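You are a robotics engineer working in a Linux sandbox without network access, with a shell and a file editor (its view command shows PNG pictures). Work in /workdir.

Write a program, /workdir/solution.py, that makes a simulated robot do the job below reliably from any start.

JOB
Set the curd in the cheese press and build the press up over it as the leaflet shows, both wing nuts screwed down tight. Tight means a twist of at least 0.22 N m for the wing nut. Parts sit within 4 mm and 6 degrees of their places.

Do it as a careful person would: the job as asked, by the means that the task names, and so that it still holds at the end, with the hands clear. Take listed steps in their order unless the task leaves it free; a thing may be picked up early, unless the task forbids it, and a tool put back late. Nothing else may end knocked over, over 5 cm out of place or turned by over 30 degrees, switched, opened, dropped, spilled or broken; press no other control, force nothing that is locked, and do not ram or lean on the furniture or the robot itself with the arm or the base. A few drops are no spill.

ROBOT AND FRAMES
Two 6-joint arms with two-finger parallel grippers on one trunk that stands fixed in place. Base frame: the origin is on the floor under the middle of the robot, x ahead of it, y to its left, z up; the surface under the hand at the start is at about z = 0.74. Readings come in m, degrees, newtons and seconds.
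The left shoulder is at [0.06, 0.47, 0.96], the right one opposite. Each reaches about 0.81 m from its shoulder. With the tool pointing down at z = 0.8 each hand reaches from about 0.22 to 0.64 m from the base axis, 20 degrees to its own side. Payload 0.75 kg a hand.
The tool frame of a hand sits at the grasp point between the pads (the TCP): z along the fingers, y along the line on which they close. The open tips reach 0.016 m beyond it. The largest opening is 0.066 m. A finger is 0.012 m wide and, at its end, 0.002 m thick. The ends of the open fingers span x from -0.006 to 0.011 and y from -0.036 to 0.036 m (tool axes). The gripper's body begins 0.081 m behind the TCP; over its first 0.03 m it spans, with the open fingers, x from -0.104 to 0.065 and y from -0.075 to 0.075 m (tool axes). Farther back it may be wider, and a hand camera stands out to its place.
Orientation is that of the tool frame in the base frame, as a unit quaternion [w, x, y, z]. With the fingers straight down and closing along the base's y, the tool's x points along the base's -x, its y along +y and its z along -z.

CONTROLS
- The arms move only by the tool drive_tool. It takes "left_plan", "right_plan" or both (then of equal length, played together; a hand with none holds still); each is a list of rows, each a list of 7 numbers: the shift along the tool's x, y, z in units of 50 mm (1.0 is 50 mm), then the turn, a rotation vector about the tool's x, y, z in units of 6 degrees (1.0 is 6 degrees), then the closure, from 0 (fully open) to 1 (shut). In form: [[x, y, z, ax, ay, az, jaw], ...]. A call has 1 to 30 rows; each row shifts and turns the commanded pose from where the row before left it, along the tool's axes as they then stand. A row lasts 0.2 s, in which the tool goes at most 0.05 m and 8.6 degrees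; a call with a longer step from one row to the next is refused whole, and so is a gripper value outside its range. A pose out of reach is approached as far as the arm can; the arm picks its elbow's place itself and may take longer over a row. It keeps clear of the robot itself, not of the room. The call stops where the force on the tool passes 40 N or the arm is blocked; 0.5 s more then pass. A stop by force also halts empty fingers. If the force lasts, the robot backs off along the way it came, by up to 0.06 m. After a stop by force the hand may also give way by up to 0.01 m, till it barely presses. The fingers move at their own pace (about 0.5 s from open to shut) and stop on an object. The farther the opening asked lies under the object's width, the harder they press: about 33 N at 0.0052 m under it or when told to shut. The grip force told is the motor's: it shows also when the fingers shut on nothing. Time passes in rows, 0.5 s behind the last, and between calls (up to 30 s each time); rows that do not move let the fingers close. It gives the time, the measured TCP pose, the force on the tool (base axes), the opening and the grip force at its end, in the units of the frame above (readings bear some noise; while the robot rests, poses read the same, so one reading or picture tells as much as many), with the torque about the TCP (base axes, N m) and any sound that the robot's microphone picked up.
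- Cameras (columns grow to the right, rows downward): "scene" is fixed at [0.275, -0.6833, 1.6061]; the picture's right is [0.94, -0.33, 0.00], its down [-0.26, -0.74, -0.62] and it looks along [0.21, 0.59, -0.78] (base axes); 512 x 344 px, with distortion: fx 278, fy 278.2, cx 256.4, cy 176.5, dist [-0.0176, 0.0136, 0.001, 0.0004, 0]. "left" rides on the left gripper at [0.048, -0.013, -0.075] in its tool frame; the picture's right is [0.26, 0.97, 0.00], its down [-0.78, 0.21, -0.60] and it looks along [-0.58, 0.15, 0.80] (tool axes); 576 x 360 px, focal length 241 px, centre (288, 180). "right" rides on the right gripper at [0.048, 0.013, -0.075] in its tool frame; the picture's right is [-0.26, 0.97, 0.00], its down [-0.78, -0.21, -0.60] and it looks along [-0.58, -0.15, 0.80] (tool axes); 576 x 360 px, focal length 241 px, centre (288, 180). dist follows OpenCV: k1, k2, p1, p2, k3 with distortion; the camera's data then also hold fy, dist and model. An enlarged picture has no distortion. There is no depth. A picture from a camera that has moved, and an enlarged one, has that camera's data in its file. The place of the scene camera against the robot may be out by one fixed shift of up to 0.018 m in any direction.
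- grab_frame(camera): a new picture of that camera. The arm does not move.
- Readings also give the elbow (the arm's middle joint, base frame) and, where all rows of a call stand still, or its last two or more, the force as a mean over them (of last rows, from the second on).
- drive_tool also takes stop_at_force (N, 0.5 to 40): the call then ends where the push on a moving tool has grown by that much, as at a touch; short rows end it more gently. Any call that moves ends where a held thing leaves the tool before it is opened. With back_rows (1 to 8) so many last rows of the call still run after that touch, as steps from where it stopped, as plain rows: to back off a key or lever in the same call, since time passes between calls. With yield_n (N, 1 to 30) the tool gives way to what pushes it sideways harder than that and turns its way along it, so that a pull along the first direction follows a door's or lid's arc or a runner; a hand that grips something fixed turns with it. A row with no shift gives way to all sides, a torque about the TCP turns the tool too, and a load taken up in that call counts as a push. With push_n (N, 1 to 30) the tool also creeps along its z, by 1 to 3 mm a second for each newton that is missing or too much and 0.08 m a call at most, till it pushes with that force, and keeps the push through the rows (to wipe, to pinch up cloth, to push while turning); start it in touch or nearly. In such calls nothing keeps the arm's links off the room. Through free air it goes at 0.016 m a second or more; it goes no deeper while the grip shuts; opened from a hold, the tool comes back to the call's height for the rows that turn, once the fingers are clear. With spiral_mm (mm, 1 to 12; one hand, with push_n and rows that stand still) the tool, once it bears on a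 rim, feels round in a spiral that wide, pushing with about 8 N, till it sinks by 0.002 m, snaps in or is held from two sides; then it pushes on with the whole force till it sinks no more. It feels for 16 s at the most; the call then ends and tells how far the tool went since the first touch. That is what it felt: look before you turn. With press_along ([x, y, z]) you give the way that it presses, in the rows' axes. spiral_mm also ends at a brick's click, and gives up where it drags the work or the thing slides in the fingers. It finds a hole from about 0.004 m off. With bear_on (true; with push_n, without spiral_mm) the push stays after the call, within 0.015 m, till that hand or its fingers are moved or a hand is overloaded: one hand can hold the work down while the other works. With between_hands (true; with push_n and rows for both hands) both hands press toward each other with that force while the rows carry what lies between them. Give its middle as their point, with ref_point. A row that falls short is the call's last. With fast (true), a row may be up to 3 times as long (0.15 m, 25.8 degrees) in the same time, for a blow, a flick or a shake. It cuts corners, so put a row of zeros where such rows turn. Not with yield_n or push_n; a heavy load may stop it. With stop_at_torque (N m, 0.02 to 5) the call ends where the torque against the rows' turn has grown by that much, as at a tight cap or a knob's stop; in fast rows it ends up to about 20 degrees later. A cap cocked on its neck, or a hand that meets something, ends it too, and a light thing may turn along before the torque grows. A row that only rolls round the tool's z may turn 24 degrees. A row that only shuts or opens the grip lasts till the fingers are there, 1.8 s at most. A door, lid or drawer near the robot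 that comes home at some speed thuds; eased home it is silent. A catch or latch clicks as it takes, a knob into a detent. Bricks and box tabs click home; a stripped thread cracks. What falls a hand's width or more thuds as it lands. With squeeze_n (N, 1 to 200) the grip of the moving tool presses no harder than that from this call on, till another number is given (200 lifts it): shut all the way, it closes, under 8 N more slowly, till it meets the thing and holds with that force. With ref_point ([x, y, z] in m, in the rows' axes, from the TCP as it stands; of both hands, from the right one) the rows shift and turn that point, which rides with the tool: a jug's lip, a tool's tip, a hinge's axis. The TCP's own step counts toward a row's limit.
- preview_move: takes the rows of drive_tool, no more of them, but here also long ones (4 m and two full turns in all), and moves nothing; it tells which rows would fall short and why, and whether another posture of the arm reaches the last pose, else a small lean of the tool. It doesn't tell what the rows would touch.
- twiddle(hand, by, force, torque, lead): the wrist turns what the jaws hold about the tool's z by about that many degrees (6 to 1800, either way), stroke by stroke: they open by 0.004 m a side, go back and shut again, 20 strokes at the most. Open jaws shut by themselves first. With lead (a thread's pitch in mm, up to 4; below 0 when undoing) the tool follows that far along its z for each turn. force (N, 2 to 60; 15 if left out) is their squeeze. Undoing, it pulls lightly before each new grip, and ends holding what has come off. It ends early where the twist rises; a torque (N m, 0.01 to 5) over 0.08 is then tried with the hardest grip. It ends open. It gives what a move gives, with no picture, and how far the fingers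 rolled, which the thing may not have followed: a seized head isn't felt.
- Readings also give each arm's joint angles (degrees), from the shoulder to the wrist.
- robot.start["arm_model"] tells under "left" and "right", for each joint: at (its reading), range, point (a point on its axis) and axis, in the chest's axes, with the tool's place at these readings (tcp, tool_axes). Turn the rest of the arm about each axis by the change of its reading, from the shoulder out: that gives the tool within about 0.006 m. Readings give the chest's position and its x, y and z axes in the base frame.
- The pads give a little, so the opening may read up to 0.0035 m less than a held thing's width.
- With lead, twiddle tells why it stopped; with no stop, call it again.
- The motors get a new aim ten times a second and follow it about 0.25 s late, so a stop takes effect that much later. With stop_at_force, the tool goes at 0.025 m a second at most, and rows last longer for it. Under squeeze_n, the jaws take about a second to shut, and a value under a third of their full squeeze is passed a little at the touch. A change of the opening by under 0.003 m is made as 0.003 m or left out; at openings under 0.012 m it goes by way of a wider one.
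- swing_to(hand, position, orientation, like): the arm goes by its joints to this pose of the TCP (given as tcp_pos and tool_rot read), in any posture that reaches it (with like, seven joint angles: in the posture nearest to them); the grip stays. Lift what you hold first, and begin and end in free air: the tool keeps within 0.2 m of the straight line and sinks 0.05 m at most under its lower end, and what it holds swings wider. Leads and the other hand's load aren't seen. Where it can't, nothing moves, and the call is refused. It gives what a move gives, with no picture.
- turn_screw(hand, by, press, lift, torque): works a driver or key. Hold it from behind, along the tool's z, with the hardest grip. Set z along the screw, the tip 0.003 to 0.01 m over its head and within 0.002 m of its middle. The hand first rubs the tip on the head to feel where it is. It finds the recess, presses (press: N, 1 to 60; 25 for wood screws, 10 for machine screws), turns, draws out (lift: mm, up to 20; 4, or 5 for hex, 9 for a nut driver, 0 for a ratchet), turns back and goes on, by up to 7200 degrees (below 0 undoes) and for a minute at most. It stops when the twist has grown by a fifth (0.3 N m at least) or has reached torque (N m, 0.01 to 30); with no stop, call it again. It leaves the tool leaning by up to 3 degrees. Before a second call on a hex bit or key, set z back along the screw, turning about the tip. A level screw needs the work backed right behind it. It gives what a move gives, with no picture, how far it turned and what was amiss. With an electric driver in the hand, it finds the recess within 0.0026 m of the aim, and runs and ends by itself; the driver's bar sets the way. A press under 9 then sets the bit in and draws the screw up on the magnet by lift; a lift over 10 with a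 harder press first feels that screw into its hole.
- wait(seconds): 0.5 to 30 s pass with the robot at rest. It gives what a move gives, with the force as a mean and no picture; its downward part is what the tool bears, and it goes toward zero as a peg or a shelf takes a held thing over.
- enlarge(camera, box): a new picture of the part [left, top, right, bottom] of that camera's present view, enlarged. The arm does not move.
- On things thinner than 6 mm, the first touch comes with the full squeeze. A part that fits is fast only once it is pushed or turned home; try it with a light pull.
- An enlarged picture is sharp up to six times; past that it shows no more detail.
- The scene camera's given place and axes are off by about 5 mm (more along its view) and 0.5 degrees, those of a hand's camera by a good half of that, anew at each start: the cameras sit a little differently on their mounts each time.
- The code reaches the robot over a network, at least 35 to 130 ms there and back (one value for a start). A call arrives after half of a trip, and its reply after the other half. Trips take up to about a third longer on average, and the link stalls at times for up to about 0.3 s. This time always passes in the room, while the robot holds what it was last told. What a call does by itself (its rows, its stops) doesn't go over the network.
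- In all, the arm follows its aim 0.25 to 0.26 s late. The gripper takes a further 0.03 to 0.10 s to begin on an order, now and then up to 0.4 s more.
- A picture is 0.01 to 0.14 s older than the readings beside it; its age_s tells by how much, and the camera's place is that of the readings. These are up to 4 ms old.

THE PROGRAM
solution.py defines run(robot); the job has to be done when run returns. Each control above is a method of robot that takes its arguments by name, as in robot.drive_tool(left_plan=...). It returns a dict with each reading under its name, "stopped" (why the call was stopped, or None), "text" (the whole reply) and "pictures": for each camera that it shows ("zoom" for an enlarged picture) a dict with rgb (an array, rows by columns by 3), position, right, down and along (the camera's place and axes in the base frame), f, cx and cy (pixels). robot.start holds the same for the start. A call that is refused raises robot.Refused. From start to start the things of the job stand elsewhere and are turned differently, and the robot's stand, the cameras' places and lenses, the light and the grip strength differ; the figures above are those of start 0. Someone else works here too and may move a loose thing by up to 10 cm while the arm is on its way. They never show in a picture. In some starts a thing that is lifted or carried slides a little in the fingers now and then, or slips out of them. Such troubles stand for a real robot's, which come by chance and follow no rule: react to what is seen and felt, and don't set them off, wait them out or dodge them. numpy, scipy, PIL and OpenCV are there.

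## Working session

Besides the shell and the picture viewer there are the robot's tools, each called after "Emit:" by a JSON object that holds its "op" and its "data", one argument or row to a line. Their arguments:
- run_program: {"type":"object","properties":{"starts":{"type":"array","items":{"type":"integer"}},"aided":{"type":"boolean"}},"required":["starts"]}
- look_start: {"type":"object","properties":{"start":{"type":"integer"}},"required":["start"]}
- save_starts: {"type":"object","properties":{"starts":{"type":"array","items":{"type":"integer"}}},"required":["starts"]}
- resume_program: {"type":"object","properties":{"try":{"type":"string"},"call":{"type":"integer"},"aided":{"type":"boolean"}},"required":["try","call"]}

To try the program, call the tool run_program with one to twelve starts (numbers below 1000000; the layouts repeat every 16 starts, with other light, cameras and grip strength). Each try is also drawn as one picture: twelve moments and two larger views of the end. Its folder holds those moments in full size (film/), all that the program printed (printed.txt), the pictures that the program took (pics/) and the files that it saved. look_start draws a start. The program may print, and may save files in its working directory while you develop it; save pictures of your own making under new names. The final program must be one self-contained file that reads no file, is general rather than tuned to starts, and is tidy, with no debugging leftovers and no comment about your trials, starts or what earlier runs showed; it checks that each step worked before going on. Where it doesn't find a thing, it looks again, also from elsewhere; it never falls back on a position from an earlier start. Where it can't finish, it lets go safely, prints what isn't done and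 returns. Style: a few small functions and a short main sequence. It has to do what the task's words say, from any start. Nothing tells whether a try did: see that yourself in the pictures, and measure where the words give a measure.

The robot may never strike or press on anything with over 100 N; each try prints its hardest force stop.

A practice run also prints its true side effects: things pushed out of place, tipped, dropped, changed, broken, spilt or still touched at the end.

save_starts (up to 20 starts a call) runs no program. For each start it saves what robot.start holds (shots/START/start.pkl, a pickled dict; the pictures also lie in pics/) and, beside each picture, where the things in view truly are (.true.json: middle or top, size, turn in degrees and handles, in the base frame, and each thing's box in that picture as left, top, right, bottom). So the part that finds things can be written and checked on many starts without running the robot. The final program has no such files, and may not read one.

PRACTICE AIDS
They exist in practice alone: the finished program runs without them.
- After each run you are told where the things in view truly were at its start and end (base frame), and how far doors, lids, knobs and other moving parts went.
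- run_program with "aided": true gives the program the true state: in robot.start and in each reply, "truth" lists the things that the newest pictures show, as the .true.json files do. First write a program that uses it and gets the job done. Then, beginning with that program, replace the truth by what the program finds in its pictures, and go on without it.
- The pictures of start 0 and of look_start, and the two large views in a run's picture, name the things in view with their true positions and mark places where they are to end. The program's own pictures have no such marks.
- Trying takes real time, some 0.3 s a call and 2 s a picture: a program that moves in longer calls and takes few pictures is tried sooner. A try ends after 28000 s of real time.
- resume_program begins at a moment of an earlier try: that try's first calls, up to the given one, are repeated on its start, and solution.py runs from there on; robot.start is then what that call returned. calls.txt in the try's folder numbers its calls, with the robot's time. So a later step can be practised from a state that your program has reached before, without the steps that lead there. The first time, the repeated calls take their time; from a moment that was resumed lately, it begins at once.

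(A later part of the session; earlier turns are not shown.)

```bash
cd /workdir && cat src/c_parts.py src/c_scan.py src/d_kin.py src/e_arm.py src/f_cal.py
```

```text
# ---------------------------------------------------------------- the parts and the hand (mm; a part's origin is at its foot)

ROD_X, ROD_TOP, PLATE_TOP = 95.7, 233.5, 25
PLATE = [box((-130, 130), (-85, 85), (3, PLATE_TOP)),
         *(Tube(7, PLATE_TOP, PLATE_TOP + 7, at=(x, 0), rims=(1,)) for x in (-ROD_X, ROD_X)),
         *(Tube(4, PLATE_TOP, PLATE_TOP + 6.5, at=at) for at in itertools.product((-53.4, 53.4), repeat=2))]
RODS = [[Tube(3.75, PLATE_TOP + 7, ROD_TOP - 23.5, at=(x, 0), rims=(1,)), Tube(4, ROD_TOP - 23.5, ROD_TOP - 1, at=(x, 0), rims=(1,)),
         Tube(3.2, ROD_TOP - 1, ROD_TOP, at=(x, 0), rims=(1,))] for x in (-ROD_X, ROD_X)]
BASE = PLATE + RODS[0] + RODS[1]
WING = [(7.6, 1.4), (13.1, 3.1), (20.5, 11.8), (20.4, 19.3), (14.1, 20.3), (7.6, 11)]
SHAPES = {
    "base": BASE,
    "board": [box((-110, 110), (-50, 50), (0, 8)), *(Tube(3.5, 8, 22, at=(x, 20), rims=(1,)) for x in (-80, -30)),
              *(box((x - 8, x + 8), (17, 33), (8, 16)) for x in (20, 75))],
    "leaflet": [Block(*([(x, -96, 0), (x, 96, 0), (x, 56, 265)] for x in (-210, 210)))],
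    "dish": [Tube(70, 0, 24, 66.3), Tube(54, 3, 9, 51.9, rims=(1,)), Tube(52.2, 3, 6.9, 49.9, rims=(1,)), Tube(67, 0.5, 4, rims=())],
    "hoop": [Tube(49, 0, 75, 46.4), Tube(46.7, 1, 74, 45.4, rims=(1,)), Tube(45, 1, 47, rims=(1,))],
    "follower": [Tube(44.5, 0, 12), Tube(10, 12, 30), Tube(8, 30, 32, rims=(1,))],
    "block": [Tube(21.6, 0, 45, 10.3)],
    "bar": [box((-118, 118), (-17, 17), (0, 18)), *(Tube(4.8, 18, 18.05, at=(x, 0), rims=(1,)) for x in (-ROD_X, ROD_X))],
    "spring": [Tube(8.8, 2.8, 37.2, 5.5)],
    "washer": [Tube(13, 0, 3, 4.3)],
    "nut": [Tube(8.3, 0, 11, 4.2), *(Block(*([(x, side * y, z) for y, z in WING] for x in (-1.5, 1.5))) for side in (-1, 1))]}
# Edges that help to tell a part from other things, though not to measure it.
MARKS = {"spring": [Tube(8.9, z, z + 0.01, rims=(1,)) for z in range(6, 36, 4)]}
PALM = [box((-25, 25), (-75, 75), (-100, -81)), box((-104, -30), (-23, 23), (-138, -95)), box((30, 68), (-28, 28), (-95, -65)),
        Tube(42, -200, -100)]


class Thing:
    """A part, or something that is only in the way."""

    def __init__(self, kind, pose, solids=None):
        self.kind, self.pose, self.solids = kind, pose, solids or SHAPES[kind]
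        self.fitted, self.lost, self.margin = False, False, 0.0


# The robot keeps its arms somewhat away from its own stand.
STAND = Thing("stand", np.eye(4), [box((-400, 178), (-700, 700), (773, 835)), *(Tube(85, 835, 1000, at=(60, y)) for y in (-470, 470))])
STAND.margin = 0.012


def lost(thing, how="is not where it was"):
    thing.lost = True
    return Trouble(f"the {thing.kind} {how}")


@functools.cache
def edge_points(kind):
    return np.concatenate([points for solid in SHAPES[kind] for eye in (X, Y) for points, _ in solid.edges(eye, 3 * MM)])


@functools.cache
def outer_points(kind):
    """Points on a part's edges, about a centimetre apart."""
    return edge_points(kind)[np.unique((edge_points(kind) / (10 * MM)).round(), axis=0, return_index=True)[1]]


@functools.cache
def skin_points(kind):
    """Points on a part's edges and across its underside."""
    low, high = bounds(SHAPES[kind])
    sole = np.array(list(itertools.product(*(np.arange(low[axis], high[axis], 12 * MM) for axis in (0, 1)), [low[2]])))
    return np.r_[outer_points(kind), sole[np.min([solid.distance(sole) for solid in SHAPES[kind]], axis=0) < 1.5 * MM]]


def points_on(thing):
    points = outer_points(thing.kind)
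    return apply(thing.pose, points[np.linspace(0, len(points) - 1, min(len(points), 30)).astype(int)])


def middle_of(thing):
    return apply(thing.pose, np.mean(bounds(thing.solids), axis=0))


def corners_of(thing, margin=0.0):
    low, high = bounds(thing.solids)
    return apply(thing.pose, list(itertools.product(*zip(low - margin, high + margin))))


def without(things, thing):
    return [other for other in things if other is not thing]


def locate(thing, guesses, views, spread, tries=5):
    """The match and the pose of a thing that lies within about the spread of one of the guesses, most likely the first."""
    solids, views, fits = thing.solids, [view.of(thing) for view in views], []
    starts = [(score, pose, index) for index, guess in enumerate(guesses) for score, pose in scatter(solids, guess, views, spread)]
    for _, pose, index in [(0, guesses[0], 0), *best(starts, tries)]:
        pose = refine(solids, pose, views, spread, guesses[index], (7, 5, 3, 2, 2))[0]
        strays = length(np.linalg.solve(spread, step_between(guesses[index], pose))) ** 2 + 5 * (index > 0)
        fits.append((match(solids, pose, views) - SURPRISE * strays, pose))
    pose = best(fits)[0][1]
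    return math.sqrt(math.prod(max(match(edges, pose, views), 0) for edges in (solids, MARKS.get(thing.kind, solids)))), pose


def fingers(opening):
    """The fingers' tapered ends, in the tool frame."""
    tip = [(-1.3, 0, 16), (8.7, 0, 16), (8.7, 1.5, 16), (-1.3, 1.5, 16)]
    root = [(-21.5, 5.4, -45), (20.5, 6.3, -45), (21.1, 27.9, -45), (-21.5, 27.9, -45)]
    return [Block(*([(x, side * (opening / MM / 2 + y), z) for x, y, z in ring] for ring in (tip, root))) for side in (-1, 1)]


def knuckles(opening):
    """The fingers' thick rear parts."""
    return [box((-25, 32), sorted(side * (opening / MM / 2 + y) for y in (6, 27)), (-70, -44)) for side in (-1, 1)]


def camera_mount(side):
    """The hand camera's pose in the tool frame as it is built, before it is measured."""
    sign = 1 if side == "left" else -1
    return shift(0.0484, -0.0129 * sign, -0.074) @ turn(Z, 90 - 14.84 * sign) @ turn(X, -36.64)


@functools.cache
def hand_balls(side):
    """Balls that fill the shut hand: middle in the tool frame, radius, and their share of the opening along y."""
    body = [(50, -13 if side == "left" else 13, -79, 20), (-6, 0, -125, 40), (0, 0, -165, 40), (-45, 0, -122, 25),
            *((x, y, z, 15) for x in (-70, -91) for y in (-10, 10) for z in (-109, -127)),
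            *((x, y, -95, 15) for x in (-13, 13) for y in range(-63, 64, 18))]
    finger = [(x, 16, z, 12.5) for x in (-14, 3, 21) for z in (-52, -69)]
    for back in (0.8, 6, 12, 20, 30, 42, 55):
        radius = 0.75 + 0.17 * back
        edges = -1.3 - 0.33 * back + 0.7 * radius, 8.7 + 0.2 * back - 0.7 * radius
        finger += [(x, 0.1 * back + radius, 16 - back, radius) for x in edges]
    return np.array([(*np.array(ball) * MM, 0) for ball in body]
                    + [(*np.array(ball) * [1, sign, 1, 1] * MM, sign / 2) for ball in finger for sign in (-1, 1)])


FRAME, FOCAL = np.array([576, 360]), 241.3


# ---------------------------------------------------------------- searching the table

TABLE_TOP = np.array([(0.14, -0.64), (0.78, 0.64)])
WOODEN = ("board", "base", "bar")


class Mosaic:
    """The edges that some views show, laid on level planes over the table."""

    def __init__(self, views, area, pitch):
        self.views, self.pitch, self.layers = views, pitch, {}
        self.area = np.array([np.min(area, 0), np.max(area, 0)])[:, :2]
        self.low, self.size = self.area[0], ((self.area[1] - self.area[0]) / pitch).astype(int)
        self.fields = [self.levelled(view) for view in views]

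    def levelled(self, view):
        """The view's edges as they would run on a level plane, and where its screens leave the table in sight."""
        pixels, grain = view.pixels(), view.grain @ [1, 1j]
        normals = np.stack([np.sqrt(grain).real, np.sqrt(grain).imag], -1)
        normals = np.dstack([normals, -(normals * (pixels - view.centre)).sum(-1) / view.focal]) @ view.camera[:2, :3].T
        grain = abs(grain) * (unit(normals) @ [1, 1j]) ** 2
        rays = view.ray(pixels[3::6, 3::6])
        spots = view.eye + rays * (TABLE + 0.03 - view.eye[2]) / np.minimum(rays[..., 2:], -0.1)
        seen = cv2.resize(view.shows(spots, 0).astype(np.float32), view.size)
        blur = 0.6 * self.pitch * view.focal / np.median(length(spots - view.eye))
        return cv2.GaussianBlur((np.dstack([grain.real, grain.imag, 1 + 0 * seen]) * seen[..., None]).astype(np.float32), (0, 0), blur)

    def layer(self, level):
        """The edges on the plane that lies so many pitches above the table: row after row, twice over."""
        if level not in self.layers:
            plane = np.c_[np.eye(4, 2) * self.pitch, [*self.low, TABLE + level * self.pitch, 1]]
            total = np.zeros((*self.size[::-1], 3), np.float32)
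            for view, field in zip(self.views, self.fields):
                lens = np.c_[np.eye(3, 2) * view.focal, [*view.centre, 1]]
                total += cv2.warpPerspective(field, lens @ inverse(view.camera)[:3] @ plane, self.size,
                                             flags=cv2.WARP_INVERSE_MAP + cv2.INTER_LINEAR)
            self.layers[level] = np.tile((total[..., :2] / (total[..., 2:] + 0.3)).reshape(-1, 2).T, 2).copy()
        return self.layers[level]

    def scores(self, kind, stance, height):
        """How well a thing's level edges, as seen from above, suit each spot of a plane at the height."""
        groups = [(((points + (height - TABLE) * Z) / self.pitch).round().astype(int), grains) for points, grains in level_edges(kind, *stance)]
        return math.prod(self.agreement(*group) for group in groups) ** (1 / len(groups))

    def agreement(self, cells, grains):
        total = np.zeros(self.size.prod(), np.float32)
        for (x, y, level), grain in zip(cells, grains / abs(grains).sum()):
            start = (y * self.size[0] + x) % len(total)
            for edges, share in zip(self.layer(level), (grain.real, grain.imag)):
                cv2.scaleAdd(edges[start:start + len(total)], share, total, total)
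        return np.maximum(total, 0).reshape(self.size[::-1])

    def candidates(self, kind, stances, height, count):
        """The likeliest poses of a thing on a plane at the height, each in one of the stances."""
        top, choice = np.zeros(self.size[::-1], np.float32), np.zeros(self.size[::-1], int)
        for index, stance in enumerate(stances):
            scores = self.scores(kind, stance, height)
            choice[scores > top], top = index, np.maximum(scores, top)
        peaks = best([(top[y, x], x, y) for y, x in np.argwhere((top == ndimage.maximum_filter(top, 7)) & (top > 0))], count)
        return [(score, shift(*self.low + self.pitch * np.array([x, y]), height) @ resting(kind, *stances[choice[y, x]]))
                for score, x, y in peaks]


@functools.cache
def resting(kind, yaw, lean=0, roll=0):
    """A thing's pose on a level plane in a stance: upright, or leaning with its middle over the origin."""
    pose = turn(Z, yaw) @ turn(Y, lean) @ turn(Z, roll) @ shift(*-np.mean(bounds(SHAPES[kind]), axis=0))
    return shift(0, 0, -apply(pose, edge_points(kind))[:, 2].min()) @ pose if lean else turn(Z, yaw)


@functools.cache
def level_edges(kind, *stance):
    """Points on the edges that a thing shows from above, and how they run there. In two groups: lengthwise and across."""
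    solids, pose = SHAPES[kind], resting(kind, *stance)
    spacing = max(2 * MM, length(np.subtract(*bounds(solids))) / 25)
    marked = MARKS.get(kind, solids) if tilt(pose) > 45 else solids
    edges = [edge for solid in marked for edge in solid.edges(apply(inverse(pose), 9 * Z), spacing)]
    points, ways = (np.concatenate(part) for part in zip(*edges))
    points, ways = apply(pose, points), ways @ pose[:3, :3].T
    weights = sum(1.0 - hidden(solids, pose, points, Z + 0.4 * side, -0.1 * MM) for side in (X, -X, Y, -Y))
    keep = (weights > 1) & (abs(ways[:, 2]) < 0.7)
    points, grains = points[keep], -weights[keep] * (unit(ways[keep, :2]) @ [1, 1j]) ** 2
    lengthwise = ((grains * np.conj(grains.sum() + 1e-3)).real > 0) | (marked is not solids)
    return [(points[group], grains[group]) for group in (lengthwise, ~lengthwise) if group.any()]


def stances(kind, odd=False):
    """Families of the stances (yaw, lean, roll) in which a thing may rest: the usual ones, or also those propped on something."""
    yaws = {"base": range(0, 180, 3), "leaflet": range(0, 180, 3), "board": range(0, 360, 3), "bar": range(0, 180, 2),
            "nut": range(0, 180, 15)}.get(kind, [0])
    leans = {"block": [(90, 0)], "spring": [(90, 0)], "nut": [(90, -20), (90, 0), (90, 20)]}.get(kind, [])
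    if odd:
        leans = {"spring": [(90, 0), (70, 0), (50, 0)], "washer": [(20, 0), (40, 0)],
                 "nut": itertools.product((70, 90, 110, 130), (-44, -22, 0, 22, 44))}.get(kind, leans)
    return [[(yaw,) for yaw in yaws], *([(yaw, *lean) for yaw in range(0, 360, 12)] for lean in leans)]


def clutter(view):
    """For each pixel: how many clear edges of all directions lie round it, and how much of that ground is free.
    The screens' edges do not count, and only the broad faces of wooden ones are free."""
    far = view.eye + view.ray(view.pixels()[2::4, 2::4]).reshape(-1, 3)
    taken = screened([thing for thing in view.screens if thing.kind not in WOODEN], far, view.eye, 4 * MM)
    for thing in view.screens:
        for solid in thing.solids if thing.kind in WOODEN else ():
            taken |= hidden([solid], thing.pose, far, view.eye, 2.5 * MM) > hidden([solid], thing.pose, far, view.eye, -3.5 * MM)
    free = cv2.resize(np.float32(~taken).reshape(view.size[1] // 4, -1), view.size)[..., None]
    grain, blur = view.grain * length(view.grain)[..., None] ** 3 * free, 0.008 * view.focal / (view.eye[2] - TABLE)
    busy = cv2.GaussianBlur(length(grain), (0, 0), blur) - length(cv2.GaussianBlur(grain, (0, 0), blur))
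    return np.dstack([busy, cv2.GaussianBlur(free, (0, 0), blur)])


def busy_spots(views, things):
    """Places on the table or on the things at which something else seems to lie, with scores: the clearest first."""
    grid = np.array(list(itertools.product(*(np.arange(*ends, 5 * MM) for ends in TABLE_TOP.T), [0])))
    spots = np.concatenate([grid[(gaps(grid[:, None] + (level - MM) * Z, 0, things) < 0) | (level == TABLE)] + (level + 8 * MM) * Z
                            for level in levels(things, TABLE_TOP)])
    spots, total = spots[gaps(spots[:, None], 0, things) > 4 * MM], 0
    for view in views:
        total += view.shows(spots)[:, None] * sample(clutter(view), view.project(spots))
    scores = total[:, 0] / (total[:, 1] + 0.5)
    while scores.max() > 0:
        spot = spots[scores.argmax()]
        yield scores.max(), spot
        scores[length(spots - spot) < 0.025] = 0


def levels(things, area):
    """The heights of the table and of the wooden things' tops that reach into an area."""
    tops = [apply(thing.pose, solid.corners) for thing in things if thing.kind in WOODEN for solid in thing.solids if isinstance(solid, Block)]
    near = [top for top in tops if (top.max(0)[:2] > area[0]).all() and (top.min(0)[:2] < area[1]).all()]
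    return sorted({TABLE, *(round(top[:, 2].max(), 3) for top in near)})


# ---------------------------------------------------------------- the arms' kinematics (joint angles in degrees)

SHOULDERS = {"left": np.array([0.06, 0.47, 0.96]), "right": np.array([0.06, -0.47, 0.96])}
UPPER_ARM, FOREARM, HAND = 0.3058, 0.3, 0.1997
JOINTS = [(Z, 0), (Y, UPPER_ARM), (Y, FOREARM), (Z, 0), (Y, 0), (Z, HAND)]


def turns(axis, degrees):
    """Rotation matrices about one axis for an array of angles."""
    across, angles = np.cross(np.eye(3), axis), np.radians(degrees)[..., None, None]
    return np.eye(3) + np.sin(angles) * across + (1 - np.cos(angles)) * across @ across


def links(shoulder, angles):
    """The pose at the end of each link, for one set of angles or an array of them. The last is the tool's."""
    pose, poses = np.tile(shift(*shoulder), (*np.shape(angles)[:-1], 1, 1)), []
    for (axis, reach), angle in zip(JOINTS, np.moveaxis(angles, -1, 0)):
        pose = pose.copy()
        pose[..., :3, :3] = pose[..., :3, :3] @ turns(axis, angle)
        pose[..., :3, 3] += reach * pose[..., :3, 2]
        poses.append(pose)
    return poses


def angles_for(shoulder, poses):
    """The joint angles that give tool poses, elbow up. Out of reach, the arm is stretched toward them."""
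    wrist = poses[..., :3, 3] - HAND * poses[..., :3, 2] - shoulder
    span = np.clip(length(wrist), 0.05, UPPER_ARM + FOREARM)
    waist = np.degrees(np.arctan2(wrist[..., 1], wrist[..., 0]))
    elbow = np.arccos(np.clip((span ** 2 - UPPER_ARM ** 2 - FOREARM ** 2) / (2 * UPPER_ARM * FOREARM), -1, 1))
    lean = (np.arctan2(length(wrist[..., :2]), wrist[..., 2])
            - np.arctan2(FOREARM * np.sin(elbow), UPPER_ARM + FOREARM * np.cos(elbow)))
    rest = np.swapaxes(turns(Z, waist) @ turns(Y, np.degrees(lean + elbow)), -1, -2) @ poses[..., :3, :3]
    roll, spin = np.arctan2(rest[..., 1, 2], rest[..., 0, 2]), np.arctan2(rest[..., 2, 1], -rest[..., 2, 0])
    pitch = np.arccos(np.clip(rest[..., 2, 2], -1, 1))
    return np.stack([waist, *np.degrees([lean, elbow, roll, pitch, spin])], -1)


# ---------------------------------------------------------------- an arm

# What sets the true hand apart from its readings: offsets of the six joints (degrees), a shift of the shoulder,
# and a step of the camera on its mount.
FLAW_SPREAD = np.r_[1.5, 1.5, 1.5, 3, 3, 3, 3 * MM, 3 * MM, 1 * MM, [5 * MM] * 3, [0.25] * 3]


def play(angles):
    """How far each joint trails its aim, through friction."""
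    return np.array([0.3, 0.45 + 0.4 * abs(math.sin(math.radians(angles[1]))), 0.38, 0.08, 0.15, 0.15])


def in_steps(shoulder, corners, stride):
    """Joint angles along straight lines between the corners, so close that the tool goes a stride (m) at most.
    The elbow goes slowly when it is nearly straight, where its drag reads as a great force."""
    path = []
    for start, end in zip(corners, corners[1:]):
        poses = links(shoulder, np.linspace(start, end, 9))[-1]
        spins = Rotation.from_matrix(poses[1:, :3, :3] @ np.swapaxes(poses[:-1, :3, :3], 1, 2)).magnitude()
        count = max(8 * length(np.diff(poses[:, :3, 3], axis=0)).max() / stride, abs(end - start)[2] / max(0.12 * min(start[2], end[2]), 2),
                    8 * np.degrees(spins).max() / min(300 * stride + 2, 7 + 30 * stride))
        path.extend(np.linspace(start, end, int(count) + 2)[1:])


class Arm:
    """One arm with its gripper and camera. Poses and angles are true ones, unless they are called readings."""

    def __init__(self, robot, side):
        self.robot, self.side, self.flaws, self.sightings = robot, side, 0 * FLAW_SPREAD, []
        self.closure, self.load, self.sag, self.floor = 0.0, None, np.zeros(6), TABLE
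        self.rest = shift(*SHOULDERS[side]) @ turn(Z, -75 * np.sign(SHOULDERS[side][1])) @ shift(0.21, 0, 0.14) @ turn(Y, 180)
        self.read(robot.start)
        self.aim = self.readings

    def read(self, reply):
        pose = shift(*reply[self.side + "_tcp_pos"])
        pose[:3, :3] = Rotation.from_quat(np.roll(reply[self.side + "_tool_rot"], -1)).as_matrix()
        self.readings, self.opening = angles_for(SHOULDERS[self.side], pose), reply[self.side + "_opening"]
        self.force, self.torque = (np.array(reply[self.side + name]) for name in ("_force", "_torque"))
        self.reply = reply
        if self.load:
            self.load[0].pose = self.pose @ self.load[1]

    @property
    def shoulder(self):
        return SHOULDERS[self.side] + self.flaws[6:9]

    @property
    def angles(self):
        return self.readings + self.flaws[:6]

    @property
    def pose(self):
        return links(self.shoulder, self.angles)[-1]

    def body(self):
        poses = links(self.shoulder, self.angles)
        return [Thing("hand", poses[5], PALM + fingers(self.opening) + knuckles(self.opening)),
                *(Thing("limb", pose, [Tube(45, -300, 0)]) for pose in poses[1:3])]

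    def camera(self, readings, flaws):
        tool = links(SHOULDERS[self.side] + flaws[6:9], readings + flaws[:6])[-1]
        return tool @ nudged(camera_mount(self.side), flaws[9:])

    def send(self, orders, **options):
        """Plays rows, each given as joint readings to aim at and a closure. Tells whether nothing stopped the arm."""
        for first in range(0, len(orders), 30):
            rows = []
            for aim, self.closure in orders[first:first + 30]:
                before, after = links(self.shoulder, np.array([self.aim, aim]))[-1]
                step = step_between(np.eye(4), inverse(before) @ after).round(7)
                rows.append([float(value) for value in (*step[:3] / 0.05, *step[3:] / 6, self.closure)])
                self.aim = aim
            self.read(self.robot.drive_tool(**{self.side + "_plan": rows}, **options))
            if self.reply["stopped"] or "out of reach" in self.reply["text"]:
                self.aim = self.readings
                STAND.margin += 3 * MM * ("robot's body" in self.reply["text"])
                if self.load and "left the tool" in (self.reply["stopped"] or ""):
                    thing, self.load = self.load[0], None
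                    raise lost(thing, "slipped out of the fingers")
                return False
        return True

    def drive(self, corners, stride, learn=0.6, **options):
        """Goes through the corners (joint angles), each joint's aim leading it by its play.
        Of what it misses them by, it takes a share for the arm's sag; in touch with things that share is to be 0."""
        corners = np.array(corners) - self.flaws[:6]
        corners[:, 2] = np.maximum(corners[:, 2], 11)
        aims, reached, ways = [self.aim], self.readings, np.zeros(6)
        for wanted in in_steps(self.shoulder, [self.readings, *corners], stride):
            moves = abs(wanted - reached) > 0.06
            ways, reached = np.where(moves, np.sign(wanted - reached), ways), np.where(moves, wanted, reached)
            aims.append(reached + ways * play(reached) - self.sag)
        aims = [aim for pair in zip(aims, aims[1:]) for aim in in_steps(self.shoulder, pair, 0.048)]
        done = self.send([(aim, self.closure) for aim in aims], **options)
        if done:
            self.sag = np.clip(self.sag + learn * (self.readings - reached), -3, 3)
        return done

    def glide(self, poses, stride=0.01, **options):
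        """Goes in straight lines from where the tool is through the poses."""
        path = []
        for start, end in zip([self.pose, *poses], poses):
            step = step_between(start, end)
            count = int(max(length(step[:3]) / stride, length(step[3:]) / 4)) + 1
            path += [nudged(start, step * part / count) for part in range(1, count + 1)]
        corners = angles_for(self.shoulder, np.array(path))
        if abs(np.diff(corners, axis=0, prepend=[self.angles])).max() > 40 or corners[:, 2].min() < 3:
            raise Trouble(f"the {self.side} arm cannot go straight there")
        return self.drive(corners, 0.02, **options)

    def settle(self, pose, within=1.2 * MM):
        """Brings the tool to the pose in free air, most exactly in the level."""
        for learn in (0.5, 0.4, 0.3, 0.25, 0.2, 0.2):
            went = self.glide([pose], 0.006, learn=learn)
            if not went or length(step_between(self.pose, pose) * [1, 1, 0.3, 0.4 * MM, 0.4 * MM, 0.4 * MM]) < within:
                break

    def grip(self, opening, **options):
        self.closure = 1 - min(opening / 0.066, 1)
        self.read(self.robot.drive_tool(**{self.side + "_plan": [[0] * 6 + [self.closure]] * 2}, **options))

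    def view(self, points):
        """A picture, enlarged round the points."""
        view = enlarged(self.robot, self.side, self.camera(self.readings, self.flaws), FOCAL, FRAME, points)
        view.screens = [Thing("hand", self.pose, fingers(self.opening) + knuckles(self.opening))]
        return view


# ---------------------------------------------------------------- measuring the arms' flaws

def sight_base(view, guess, doubt):
    """The base's pose in one view, if the guess is up to doubt (degrees) off; also its knowledge and match."""
    starts = [start for spin, rise in itertools.product(np.linspace(-doubt, doubt, 5), (-3, 0, 3))
              for start in slide(PLATE, shift(0, 0, rise * doubt * MM) @ guess @ turn(Z, spin), view, view.focal * doubt / 40, 2)]
    spread, fits = spread_of(5 * doubt, 5 * doubt, doubt, doubt), []
    for _, pose in best(starts, 4):
        pose, _ = refine(PLATE, pose, [view], spread, guess, (8, 6, 4, 3, 2))
        pose, knowledge = refine(BASE, pose, [view], spread, guess, (8, 6, 5, 4, 3, 2, 2))
        fits.append((match(BASE, pose, [view]), pose, knowledge))
    return best(fits)[0]


def sight_fingers(view, tool, opening):
    """The tool's pose as the fingers show it in one view; also its knowledge and match."""
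    solids, view.screens = fingers(opening), [Thing("hand", tool, knuckles(opening))]
    ray = unit(place_of(tool) - view.eye)
    starts = [slide(solids, shift(*ray * depth) @ tool, view, view.focal / 9)[0] for depth in np.arange(-12, 13, 2) * MM]
    fits = [refine(solids, pose, [view], spread_of(5, 5, 0.4, 0.4), tool) for _, pose in best(starts, 3)]
    return best([(match(solids, pose, [view]), pose, knowledge) for pose, knowledge in fits])[0]


def note_sighting(arm, view, pose, knowledge, of_base):
    doubt = np.linalg.inv(knowledge + np.eye(6)) + spread_of(0.3, 0.3, 0.1, 0.1) ** 2
    arm.sightings.append((of_base, arm.readings, view.camera, pose, np.linalg.cholesky(np.linalg.inv(doubt)).T))


def calibrate(arms, base):
    """Finds the arms' flaws and the base's pose that explain all sightings best. Gives the pose."""
    def unpack(values):
        return (values[3:].reshape(len(arms), -1) * FLAW_SPREAD,
                shift(*place_of(base)[:2] + 0.1 * values[:2], TABLE) @ turn(Z, heading(base) + 30 * values[2]))

    def misfits(values):
        flaws, pose = unpack(values)
        for arm, own in zip(arms, flaws):
            cameras = arm.camera(np.array([sighting[1] for sighting in arm.sightings]).reshape(-1, 6), own)
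            for (of_base, _, believed, seen, weight), camera in zip(arm.sightings, cameras):
                relative = inverse(camera) @ pose if of_base else inverse(nudged(camera_mount(arm.side), own[9:]))
                yield weight @ step_between(seen, believed @ relative)

    fit = optimize.least_squares(lambda values: np.concatenate([values, *misfits(values)]),
                                 np.zeros(3 + len(arms) * len(FLAW_SPREAD)), loss="soft_l1", ftol=1e-4)
    flaws, pose = unpack(fit.x)
    for arm, own in zip(arms, flaws):
        arm.flaws = own
    return pose
```

```bash
cd /workdir && cat src/g_plan.py src/h_move.py
```

```text
# ---------------------------------------------------------------- the scene, and ways through it

TABLE_END, BACK, LIFT, REGRIP = 0.635, 0.05, 0.035, 3
# How far back from a pose the hand needs room. As the arm is soft, its fingertips may come to rest on what a part lies on.
APPROACH, EXACTLY, NEARLY = (0.003, BACK / 2, BACK), (0,), (0.006,)


def arm_balls(arm, angles, openings, load=None):
    """For some postures: middles and radii of balls that fill the hand, the forearm and the hand's load."""
    balls, poses = hand_balls(arm.side), links(arm.shoulder, angles)
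    if load:
        points = apply(load[1], skin_points(load[0].kind))
        balls = np.r_[balls, np.c_[points, np.zeros((len(points), 2))]]
    hand = balls[:, :3] + np.reshape(openings, (-1, 1, 1)) * balls[:, 4:] * Y
    hand = hand @ np.swapaxes(poses[5][:, :3, :3], 1, 2) + poses[5][:, None, :3, 3]
    forearm = poses[2][:, None, :3, 3] - np.linspace(0, FOREARM, 7)[:, None] * poses[2][:, None, :3, 2]
    return np.concatenate([hand, forearm], 1), np.r_[balls[:, 3], [38 * MM] * 7]


def gaps(middles, radii, things):
    """For each set of balls, the least distance to the things and the table's ends (0.05 m at most)."""
    gap = np.minimum(TABLE_END - abs(middles[..., 1]) - radii, 0.05)
    for thing in things:
        local = apply(inverse(thing.pose), middles)
        low, high = bounds(thing.solids)
        near = ((local > low - 0.09) & (local < high + 0.09)).all(-1)
        for solid in thing.solids if near.any() else ():
            gap[near] = np.minimum(gap[near], solid.distance(local[near]) - np.broadcast_to(radii + thing.margin, gap.shape)[near])
    return gap.min(-1)


def strain(angles):
    """How awkward postures are: 0 for easy ones, infinite for those that will not do."""
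    _, shoulder, elbow, roll, pitch, spin = np.moveaxis(angles, -1, 0)
    room = np.stack([shoulder + 60, 79 - shoulder, elbow - 14, 155 - elbow, 110 - abs(roll), pitch - 12, 122 - pitch,
                     168 - abs(spin)], -1)
    cost = (np.maximum(1 - room / 15, 0) ** 2).sum(-1) + np.maximum(1.5 - elbow / 28, 0) ** 2 + (abs(roll) + abs(spin) / 3) / 300
    return np.where(room.min(-1) > 0, cost, np.inf)


def room(arm, angles, things):
    """For some postures: how far the arm and its load keep from the things and the arm's floor."""
    middles, radii = arm_balls(arm, angles, arm.opening, arm.load)
    things = [STAND, *without(things, arm.load and arm.load[0])]
    return np.minimum(gaps(middles, radii, things), (middles[..., 2] - radii).min(-1) - arm.floor)


def route(arm, goal, things, margin):
    """Corners (joint angles) of a way to the goal that keeps the margin wherever its ends allow, or None."""
    def clear(start, end):
        path = in_steps(arm.shoulder, [start, end], 0.012)
        away = length(links(arm.shoulder, path)[-1][:, None, :3, 3] - ends[:, :3, 3])
        return (room(arm, path, things) > np.minimum((room_at_ends - 3 * MM + 0.15 * away).min(1), margin)).all()

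    ends = links(arm.shoulder, np.array([arm.angles, goal]))[-1]
    room_at_ends = room(arm, np.array([arm.angles, goal]), things)
    shifts = [*np.outer(np.arange(0.04, 0.33, 0.04), Z), *CHANCE.uniform((-0.15, -0.15, 0), (0.1, 0.15, 0.35), (40, 3))]
    stops = angles_for(arm.shoulder, np.array([arm.rest, *(shift(*by) @ end for end in ends for by in shifts)]))
    stops[:, 2] = np.maximum(stops[:, 2], 16)
    stops = np.r_[stops, (stops[0] + stops[1::3]) / 2]
    stops = np.r_[[arm.angles, goal], stops[np.isfinite(strain(stops)) & (room(arm, stops, things) > margin)]]
    costs, checked = length((stops[:, None] - stops) * [1, 1, 0.7, 0.3, 0.3, 0.1]) + 5, set()
    for _ in range(250):
        before, way = csgraph.dijkstra(costs, indices=0, return_predecessors=True)[1], [1]
        while way[0] > 0:
            way.insert(0, before[way[0]])
        if way[0] < 0:
            break
        blocked = next((leg for leg in zip(way, way[1:]) if leg not in checked and not clear(*stops[list(leg)])), None)
        if blocked is None:
            return stops[way[1:]]
        checked.update(itertools.takewhile(lambda leg: leg != blocked, zip(way, way[1:])))
        costs[blocked] = np.inf
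    return None


# ---------------------------------------------------------------- grips

# The tool's pose in a part's frame, the part's width between the fingers, the opening to come with, and a drawback.
Grip = collections.namedtuple("Grip", "pose width opening drawback")


def leaning(point, depth, width, most, drawback=0.0, frame=np.eye(4), easiest=0):
    """Grips that shut along the frame's y on a point that lies depth behind the tips (mm), at leans up to the most."""
    return [Grip(shift(*np.array(point) * MM) @ frame @ turn(Y, 180 + lean) @ shift(-3.7 * MM, 0, (depth - 16) * MM),
                 width * MM, (width + (8 if width == 41 else 12)) * MM, drawback + ((lean - easiest) / 45) ** 2)
            for lean in range(-most, most + 1, 10)]


GRIPS = {"dish": [grip for y in (-68.2, 68.2) for grip in leaning((0, y, 16), 8, 3.7, 50)],
         "hoop": [grip for y in (-47, 47) for grip in leaning((0, y, 65), 9, 4, 50)],
         "follower": leaning((0, 0, 22), 6, 20, 40),
         "block": leaning((0, 0, 35), 9, 43, 60),
         "bar": [grip for x in (-50, -25, 0, 25, 50) for skew in (0, -10, 10)
                 for grip in leaning((x, 0, 10.5), 6, 34, 10 if skew else 50, abs(x) / 50 + abs(skew) / 5, turn(X, skew))],
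         "spring": leaning((0, 0, 28), 7, 18, 90, easiest=20),
         "washer": [*leaning((0, 0, 1.5), 4, 26, 60), *leaning((0, 0, 1.5), 1.5, 26, 30, 1.5)],
         "nut": [*leaning((0, 0, 15.5), 4, 41, 140), *leaning((0, 0, 15.5), 1.5, 41, 140, 2),
                 *(grip for spin in (90, -90) for skew in (0, -25, 25)
                   for grip in leaning((5.5, 0, 5.5), 3.5, 11, 50, 2 + abs(skew) / 10, turn(X, skew) @ turn(Y, 90) @ turn(Z, spin)))]}


SPRING_FLIP = shift(0, 0, 40 * MM) @ turn(X, 180)


def look_alikes(kind, pose):
    """The poses in which a part fills the same space. On its way down a rod, a nut may be turned any way."""
    fixed = kind == "bar" or kind == "nut" and pose[2, 3] < TABLE + 0.19
    spins = [turn(Z, angle) for angle in range(0, 360, 180 if fixed else 15)]
    flips = [np.eye(4)] + [SPRING_FLIP] * (kind == "spring")
    return np.array([pose @ flip @ spin for flip in flips for spin in spins])


def tool_costs(arm, tools, openings, backs, rise, things):
    """How awkward tool poses are, if the hand needs room at some distances back along its axis, and to go up by rise."""
    angles = angles_for(arm.shoulder, np.array([*(tools @ shift(0, 0, -back) for back in backs),
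                                                *(shift(0, 0, rise * part) @ tools for part in (0.5, 1))]))
    costs = strain(angles).max(0) + np.where((np.ptp(angles, axis=0).max(-1) < 70) & (abs(tools[..., 2, 1]) < 0.6), 0, np.inf)
    fit = np.isfinite(costs)
    if fit.any():
        middles, radii = arm_balls(arm, angles[:, fit].reshape(-1, 6), np.tile(np.broadcast_to(openings, fit.shape)[fit], len(angles)))
        gap = gaps(middles, radii, [STAND, *things]).reshape(len(angles), -1).min(0)
        above = (middles[..., 2] - radii).min(-1)[:len(gap)] - TABLE
        costs[fit] += np.where((gap > 0.5 * MM) & (above > -1.5 * MM), 2 * np.exp(-abs(gap) / (5 * MM)), np.inf)
        costs[fit] += np.maximum(1 - above / MM, 0) + 5 * tools[fit][:, 2, 1] ** 2
    return costs


def holding_costs(arm, kind, pose, backs, rise, things, grips):
    """For each grip and each way to hold a part with it at the pose: how awkward that is, and the tool's pose."""
    tools = look_alikes(kind, pose) @ np.array([grip.pose for grip in grips])[:, None]
    costs = tool_costs(arm, tools, [[grip.opening] for grip in grips], backs, rise, things)
    if kind == "washer" and 0.012 < pose[2, 3] - TABLE < 0.02:  # Shut across its corners, the fingers would pinch the holder.
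        board = next(thing for thing in things if thing.kind == "board")
        across = abs((tools[..., :3, 1] @ board.pose[:3, :2]).prod(-1))
        costs += np.where(across < 0.37, 3 * across, np.inf)
    return costs, tools


def resting_places(kind, things):
    """Poses on free spots of the table, where a part can be gripped anew."""
    spots = np.array(list(itertools.product(np.arange(0.24, 0.58, 0.02), np.arange(-0.5, 0.51, 0.02), [TABLE])))
    stances = [turn(Z, yaw) for yaw in range(0, 180, 30 if kind in ("bar", "nut") else 180)]
    stances += [resting(kind, yaw, 90) for yaw in range(0, 360, 45) if kind in ("nut", "spring")]
    places = []
    for stance in stances:
        points = spots[:, None] + apply(stance, outer_points(kind)[::1 + len(outer_points(kind)) // 40])
        free = spots[(gaps(points, 0, things) > 25 * MM) & (points[..., 0].min(1) > 0.22)]
        for home in [(0.3, 0), (0.36, -0.3), (0.36, 0.3), (0.3, 0), (0.3, 0), (0.5, -0.45)] * (1 if len(stances) > 1 else 3):
            if len(free):
                places.append(shift(*free[length(free[:, :2] - home).argmin()]) @ stance)
                free = free[length(free[:, :2] - places[-1][:2, 3]) > 0.06]
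    return places


def lift_for(thing, things):
    """How far a part has to go straight up to be free of the press."""
    rises, press = np.arange(LIFT, 0.2, 0.01), [other for other in without(things, thing) if other.fitted]
    return rises[np.argmax(gaps(apply(thing.pose, skin_points(thing.kind)) + rises[:, None, None] * Z, 0, press) > 0.015)]


def costs_at(arms, kind, pose, backs, rise, things):
    """For each arm and grip: how awkward it is to hold a part at the pose."""
    return np.concatenate([holding_costs(arm, kind, pose, backs, rise, things, GRIPS[kind])[0].min(1) for arm in arms])


def next_move(arms, thing, goal, rise, things, tries=0):
    """The first of the easiest moves that bring a part to the goal: the arm, its grip and the stopover, if there is one.
    The more tries there have been, the more the choice is left to chance."""
    kind, grips, others = thing.kind, GRIPS[thing.kind], without(things, thing)
    out_of_sight = [max(10 * np.sign(arm.shoulder[1]) * grip.pose[1, 3], 0) for arm in arms for grip in grips]
    drawbacks = np.tile([grip.drawback for grip in grips], len(arms)) + out_of_sight + CHANCE.uniform(0, tries / 3, len(out_of_sight))
    askew = np.tile([np.inf if abs(grip.pose[2, 1]) > 0.01 else 0 for grip in grips], len(arms))
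    first = costs_at(arms, kind, thing.pose, APPROACH, lift_for(thing, things), things)
    places, costs = [goal], [2.5 * costs_at(arms, kind, goal, EXACTLY, rise, others) + askew]
    if (first + drawbacks + costs[0]).min() > REGRIP + 2:
        places += resting_places(kind, others)
        costs += [costs_at(arms, kind, pose, APPROACH, LIFT, others) for pose in places[1:]]
    costs, to_go = np.array(costs), np.r_[0, np.full(len(places) - 1, np.inf)]
    for _ in range(3):
        to_go[1:] = (costs[1:] + drawbacks + (costs + to_go[:, None]).min(0)).min(1) + REGRIP + tries / 2
    totals = first + drawbacks + costs + to_go[:, None]
    if not np.isfinite(totals.min()):
        return None
    place, choice = np.unravel_index(totals.argmin(), totals.shape)
    return arms[choice // len(grips)], grips[choice % len(grips)], places[place] if place else None


# ---------------------------------------------------------------- moving and looking

class Bench:
    """The arms and all that is known to stand on the table."""

    def __init__(self, robot):
        self.robot, self.arms, self.things, self.base = robot, [Arm(robot, side) for side in SHOULDERS], [], None
        self.tries = collections.Counter()

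    def other(self, arm):
        return self.arms[1 - self.arms.index(arm)]

    def around(self, arm):
        return self.things + self.other(arm).body()

    def all(self, kind):
        return [thing for thing in self.things if thing.kind == kind]

    def keep_above(self, height):
        """Has the arms travel above whatever may stand unseen, up to this height over the table."""
        for arm in self.arms:
            arm.floor = TABLE + height

    def move_press(self, pose):
        """Notes a new pose of the base, and so of all that is fitted to it."""
        motion = on_table(pose) @ inverse(self.base.pose)
        for thing in self.things:
            if thing.fitted:
                thing.pose = motion @ thing.pose


def on_table(pose):
    return shift(*place_of(pose)[:2], TABLE) @ turn(Z, heading(pose))


def travel(bench, arm, poses):
    """Takes the tool to the first of the poses that has a clear way, the slower the narrower that is. Gives that pose."""
    for pose, margin in itertools.product(poses, (0.03, 0.017, 0.009)):
        way = route(arm, angles_for(arm.shoulder, pose), bench.around(arm), margin)
        if way is not None:
            if not arm.drive(np.repeat(way, 2, axis=0), 1.2 * margin):
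                raise Trouble(f"the {arm.side} arm was stopped on its way")
            return pose
    raise Trouble(f"the {arm.side} arm found no clear way")


def raise_hand(arm, rise):
    arm.drive(angles_for(arm.shoulder, np.array([shift(0, 0, part) @ arm.pose for part in np.linspace(0, rise, 6)[1:]])), 0.02)


def park(bench, arm):
    if length(place_of(arm.rest - arm.pose)) > 0.03:
        travel(bench, arm, [arm.rest])


def go(bench, arm, poses):
    """Travels when the other arm has made room."""
    park(bench, bench.other(arm))
    return travel(bench, arm, poses)


def vantages(arm, points, things, distances, slopes, count):
    """Tool poses, unlike each other, from which the camera sees most of the points past the things.
    It looks down on them from within the given distances and slopes (degrees)."""
    tries = 4000
    slope, compass = np.radians(CHANCE.uniform((slopes[0], 0), (slopes[1], 360), (tries, 2))).T
    along = -np.c_[np.cos(slope) * np.cos(compass), np.cos(slope) * np.sin(compass), np.sin(slope)]
    right, away = unit(np.cross(along, CHANCE.normal(size=(tries, 3)))), CHANCE.uniform(*distances, tries)
    cameras = np.tile(np.eye(4), (tries, 1, 1))
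    cameras[:, :3] = np.stack([right, np.cross(along, right), along, points.mean(0) - along * away[:, None]], -1)
    tools = cameras @ inverse(camera_mount(arm.side) @ turn(X, 14))
    angles = angles_for(arm.shoulder, tools)
    costs, chosen = strain(angles) + 2 * away + np.maximum(abs(angles[:, 0]) - 50, 0) / 15, []
    fit = np.flatnonzero(np.isfinite(costs))
    if len(fit):
        covered = screened(things, np.tile(points, (len(fit), 1)), np.repeat(cameras[fit, :3, 3], len(points), 0), MM)
        costs[fit] += np.where(room(arm, angles[fit], things) > 0.04, 6 * covered.reshape(len(fit), -1).mean(1), np.inf)
    while len(chosen) < count and np.isfinite(costs.min()):
        chosen.append(costs.argmin())
        costs += np.exp(-length((angles - angles[chosen[-1]]) / 120) ** 2) + 4 * np.exp(-2 * length(along - along[chosen[-1]]) ** 2)
    return tools[chosen]


def nearest_arm(bench, point):
    return min(bench.arms, key=lambda arm: length(arm.shoulder - point))


def look(bench, arm, points):
    """An enlarged view of the points."""
    view = arm.view(points)
    view.screens += [STAND, *bench.around(arm)]
    return view


def views_of(bench, *things, margin=0.02):
    """Close views of each of the things from two sides. The first of them is seen best."""
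    first, views = things[0], []
    arm, near = nearest_arm(bench, place_of(first.pose)), 0.16 + 0.5 * length(np.subtract(*bounds(first.solids)))
    tools = vantages(arm, points_on(first), without(bench.around(arm), first), (near, near + 0.25), (35, 85), 6)
    for side in (1, 0):
        go(bench, arm, tools[side::2])
        views += [look(bench, arm, corners_of(thing, margin)) for thing in things[::-1]]
    return views


# ---------------------------------------------------------------- taking and setting down

def tools_for(bench, arm, thing, pose, backs, rise, grip):
    """The easiest tool poses that have a part in the grip at the pose."""
    around = bench.things if pose is thing.pose else without(bench.things, thing)
    (costs,), (tools,) = holding_costs(arm, thing.kind, pose, backs, rise, around, [grip])
    return tools[np.argsort(costs)[:min(np.isfinite(costs).sum(), 5)]]


def present_grip(arm):
    return Grip(inverse(arm.load[1]), arm.opening, arm.opening + 0.011, 0)


def right_side_up(arm):
    """Takes a spring that is held upside down to be the right way up."""
    thing, held = arm.load
    if thing.pose[2, 2] < -0.9:
        thing.pose, arm.load = thing.pose @ SPRING_FLIP, (thing, held @ SPRING_FLIP)


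def carry(bench, arm, pose, depth, rise):
    """Brings the load to rise above a pose or a look-alike of it, in which it can go on down by the depth. Gives that pose."""
    tools = tools_for(bench, arm, arm.load[0], shift(0, 0, -depth) @ pose, NEARLY, depth + rise, present_grip(arm))
    tool = go(bench, arm, shift(0, 0, depth + rise) @ tools)
    right_side_up(arm)
    pose = shift(0, 0, -rise) @ tool @ arm.load[1]
    look_at_load(bench, arm, 1.5, (0, -10, 10))
    return pose


def come_near(bench, arm, thing, tools):
    """Brings the hand just short of one of the tool poses at a part, looking at the part on the way. Gives the corrected pose."""
    tool = go(bench, arm, tools @ shift(0, 0, -BACK)) @ shift(0, 0, BACK)
    for back in (0.02, 0.012):
        score, pose = locate(thing, [thing.pose], [look(bench, arm, corners_of(thing, 0.012))], spread_of(3, 0.7, 0.5, 4))
        if score < 0.8 * LEAST_MATCH[thing.kind]:
            raise lost(thing)
        if thing.kind not in ("bar", "nut"):
            pose = pose @ turn(Z, -step_between(np.eye(4), inverse(thing.pose) @ pose)[5])
        tool, thing.pose = pose @ inverse(thing.pose) @ tool, pose
        arm.settle(tool @ shift(0, 0, -back), 1.5 * MM)
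    return tool


def take(bench, arm, thing, grip):
    """Grips a part."""
    arm.grip(grip.opening)
    tool = come_near(bench, arm, thing, tools_for(bench, arm, thing, thing.pose, APPROACH, lift_for(thing, bench.things), grip))
    if not arm.glide([tool @ shift(0, 0, MM)], 0.003, learn=0) and length(place_of(tool - arm.pose)) > 6 * MM:
        raise lost(thing, "cannot be reached")
    off = step_between(np.eye(4), inverse(tool) @ arm.pose) * [1, 0, 1, 0, 1, 0]
    arm.grip(0, squeeze_n=200)
    if abs(arm.opening - grip.width + 1.5 * MM) > 3.5 * MM:
        let_go(arm, grip.opening, LIFT)
        raise lost(thing, "was missed by the fingers")
    arm.load = thing, inverse(grip.pose @ nudged(np.eye(4), off))
    thing.pose = arm.pose @ arm.load[1]


def lift(bench, arm):
    """Lifts the load clear of what it lay on."""
    thing, goal = arm.load[0], shift(0, 0, lift_for(arm.load[0], bench.things) + 0.005) @ arm.pose
    if not any(arm.glide([goal]) and place_of(goal - arm.pose)[2] < 0.012 for _ in range(3)):
        let_go(arm, present_grip(arm).opening, LIFT)
        raise lost(thing, "does not come free")


def let_go(arm, opening, rise):
    arm.load = None
    arm.grip(opening)
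    raise_hand(arm, rise)


def set_down(bench, arm, pose):
    """Puts the load on the table."""
    thing, pose = arm.load[0], carry(bench, arm, pose, 0, LIFT)
    arm.settle(shift(0, 0, 6 * MM) @ pose @ inverse(arm.load[1]), 1.5 * MM)
    arm.glide([pose @ inverse(arm.load[1])], 0.003, learn=0)
    let_go(arm, present_grip(arm).opening, LIFT)
    thing.pose = pose


def look_at_load(bench, arm, slip, swings=(0,)):
    """Measures how the part has shifted (by about slip, in mm), swung or slid down between the fingers. Gives its match."""
    thing, axes, pads = arm.load[0], arm.pose[:3, :3], arm.pose @ shift(0.0037, 0, 0.012)
    shifts, spins = axes * [slip, 0.4, slip] * MM, axes * [1, 5, 1]
    spread = np.block([[shifts, np.cross(np.radians(spins.T), place_of(thing.pose - pads)).T], [0 * spins, spins]])
    guesses = [shift(0, 0, -sunk * slip * MM) @ pads @ turn(Y, swing) @ inverse(pads) @ thing.pose
               for sunk in (0, 2.5, 5) for swing in swings]
    score, pose = locate(thing, guesses, [look(bench, arm, corners_of(thing, 0.01))], spread)
    if score > 0.25:
        thing.pose, arm.load = pose, (thing, inverse(arm.pose) @ pose)
    return score
```

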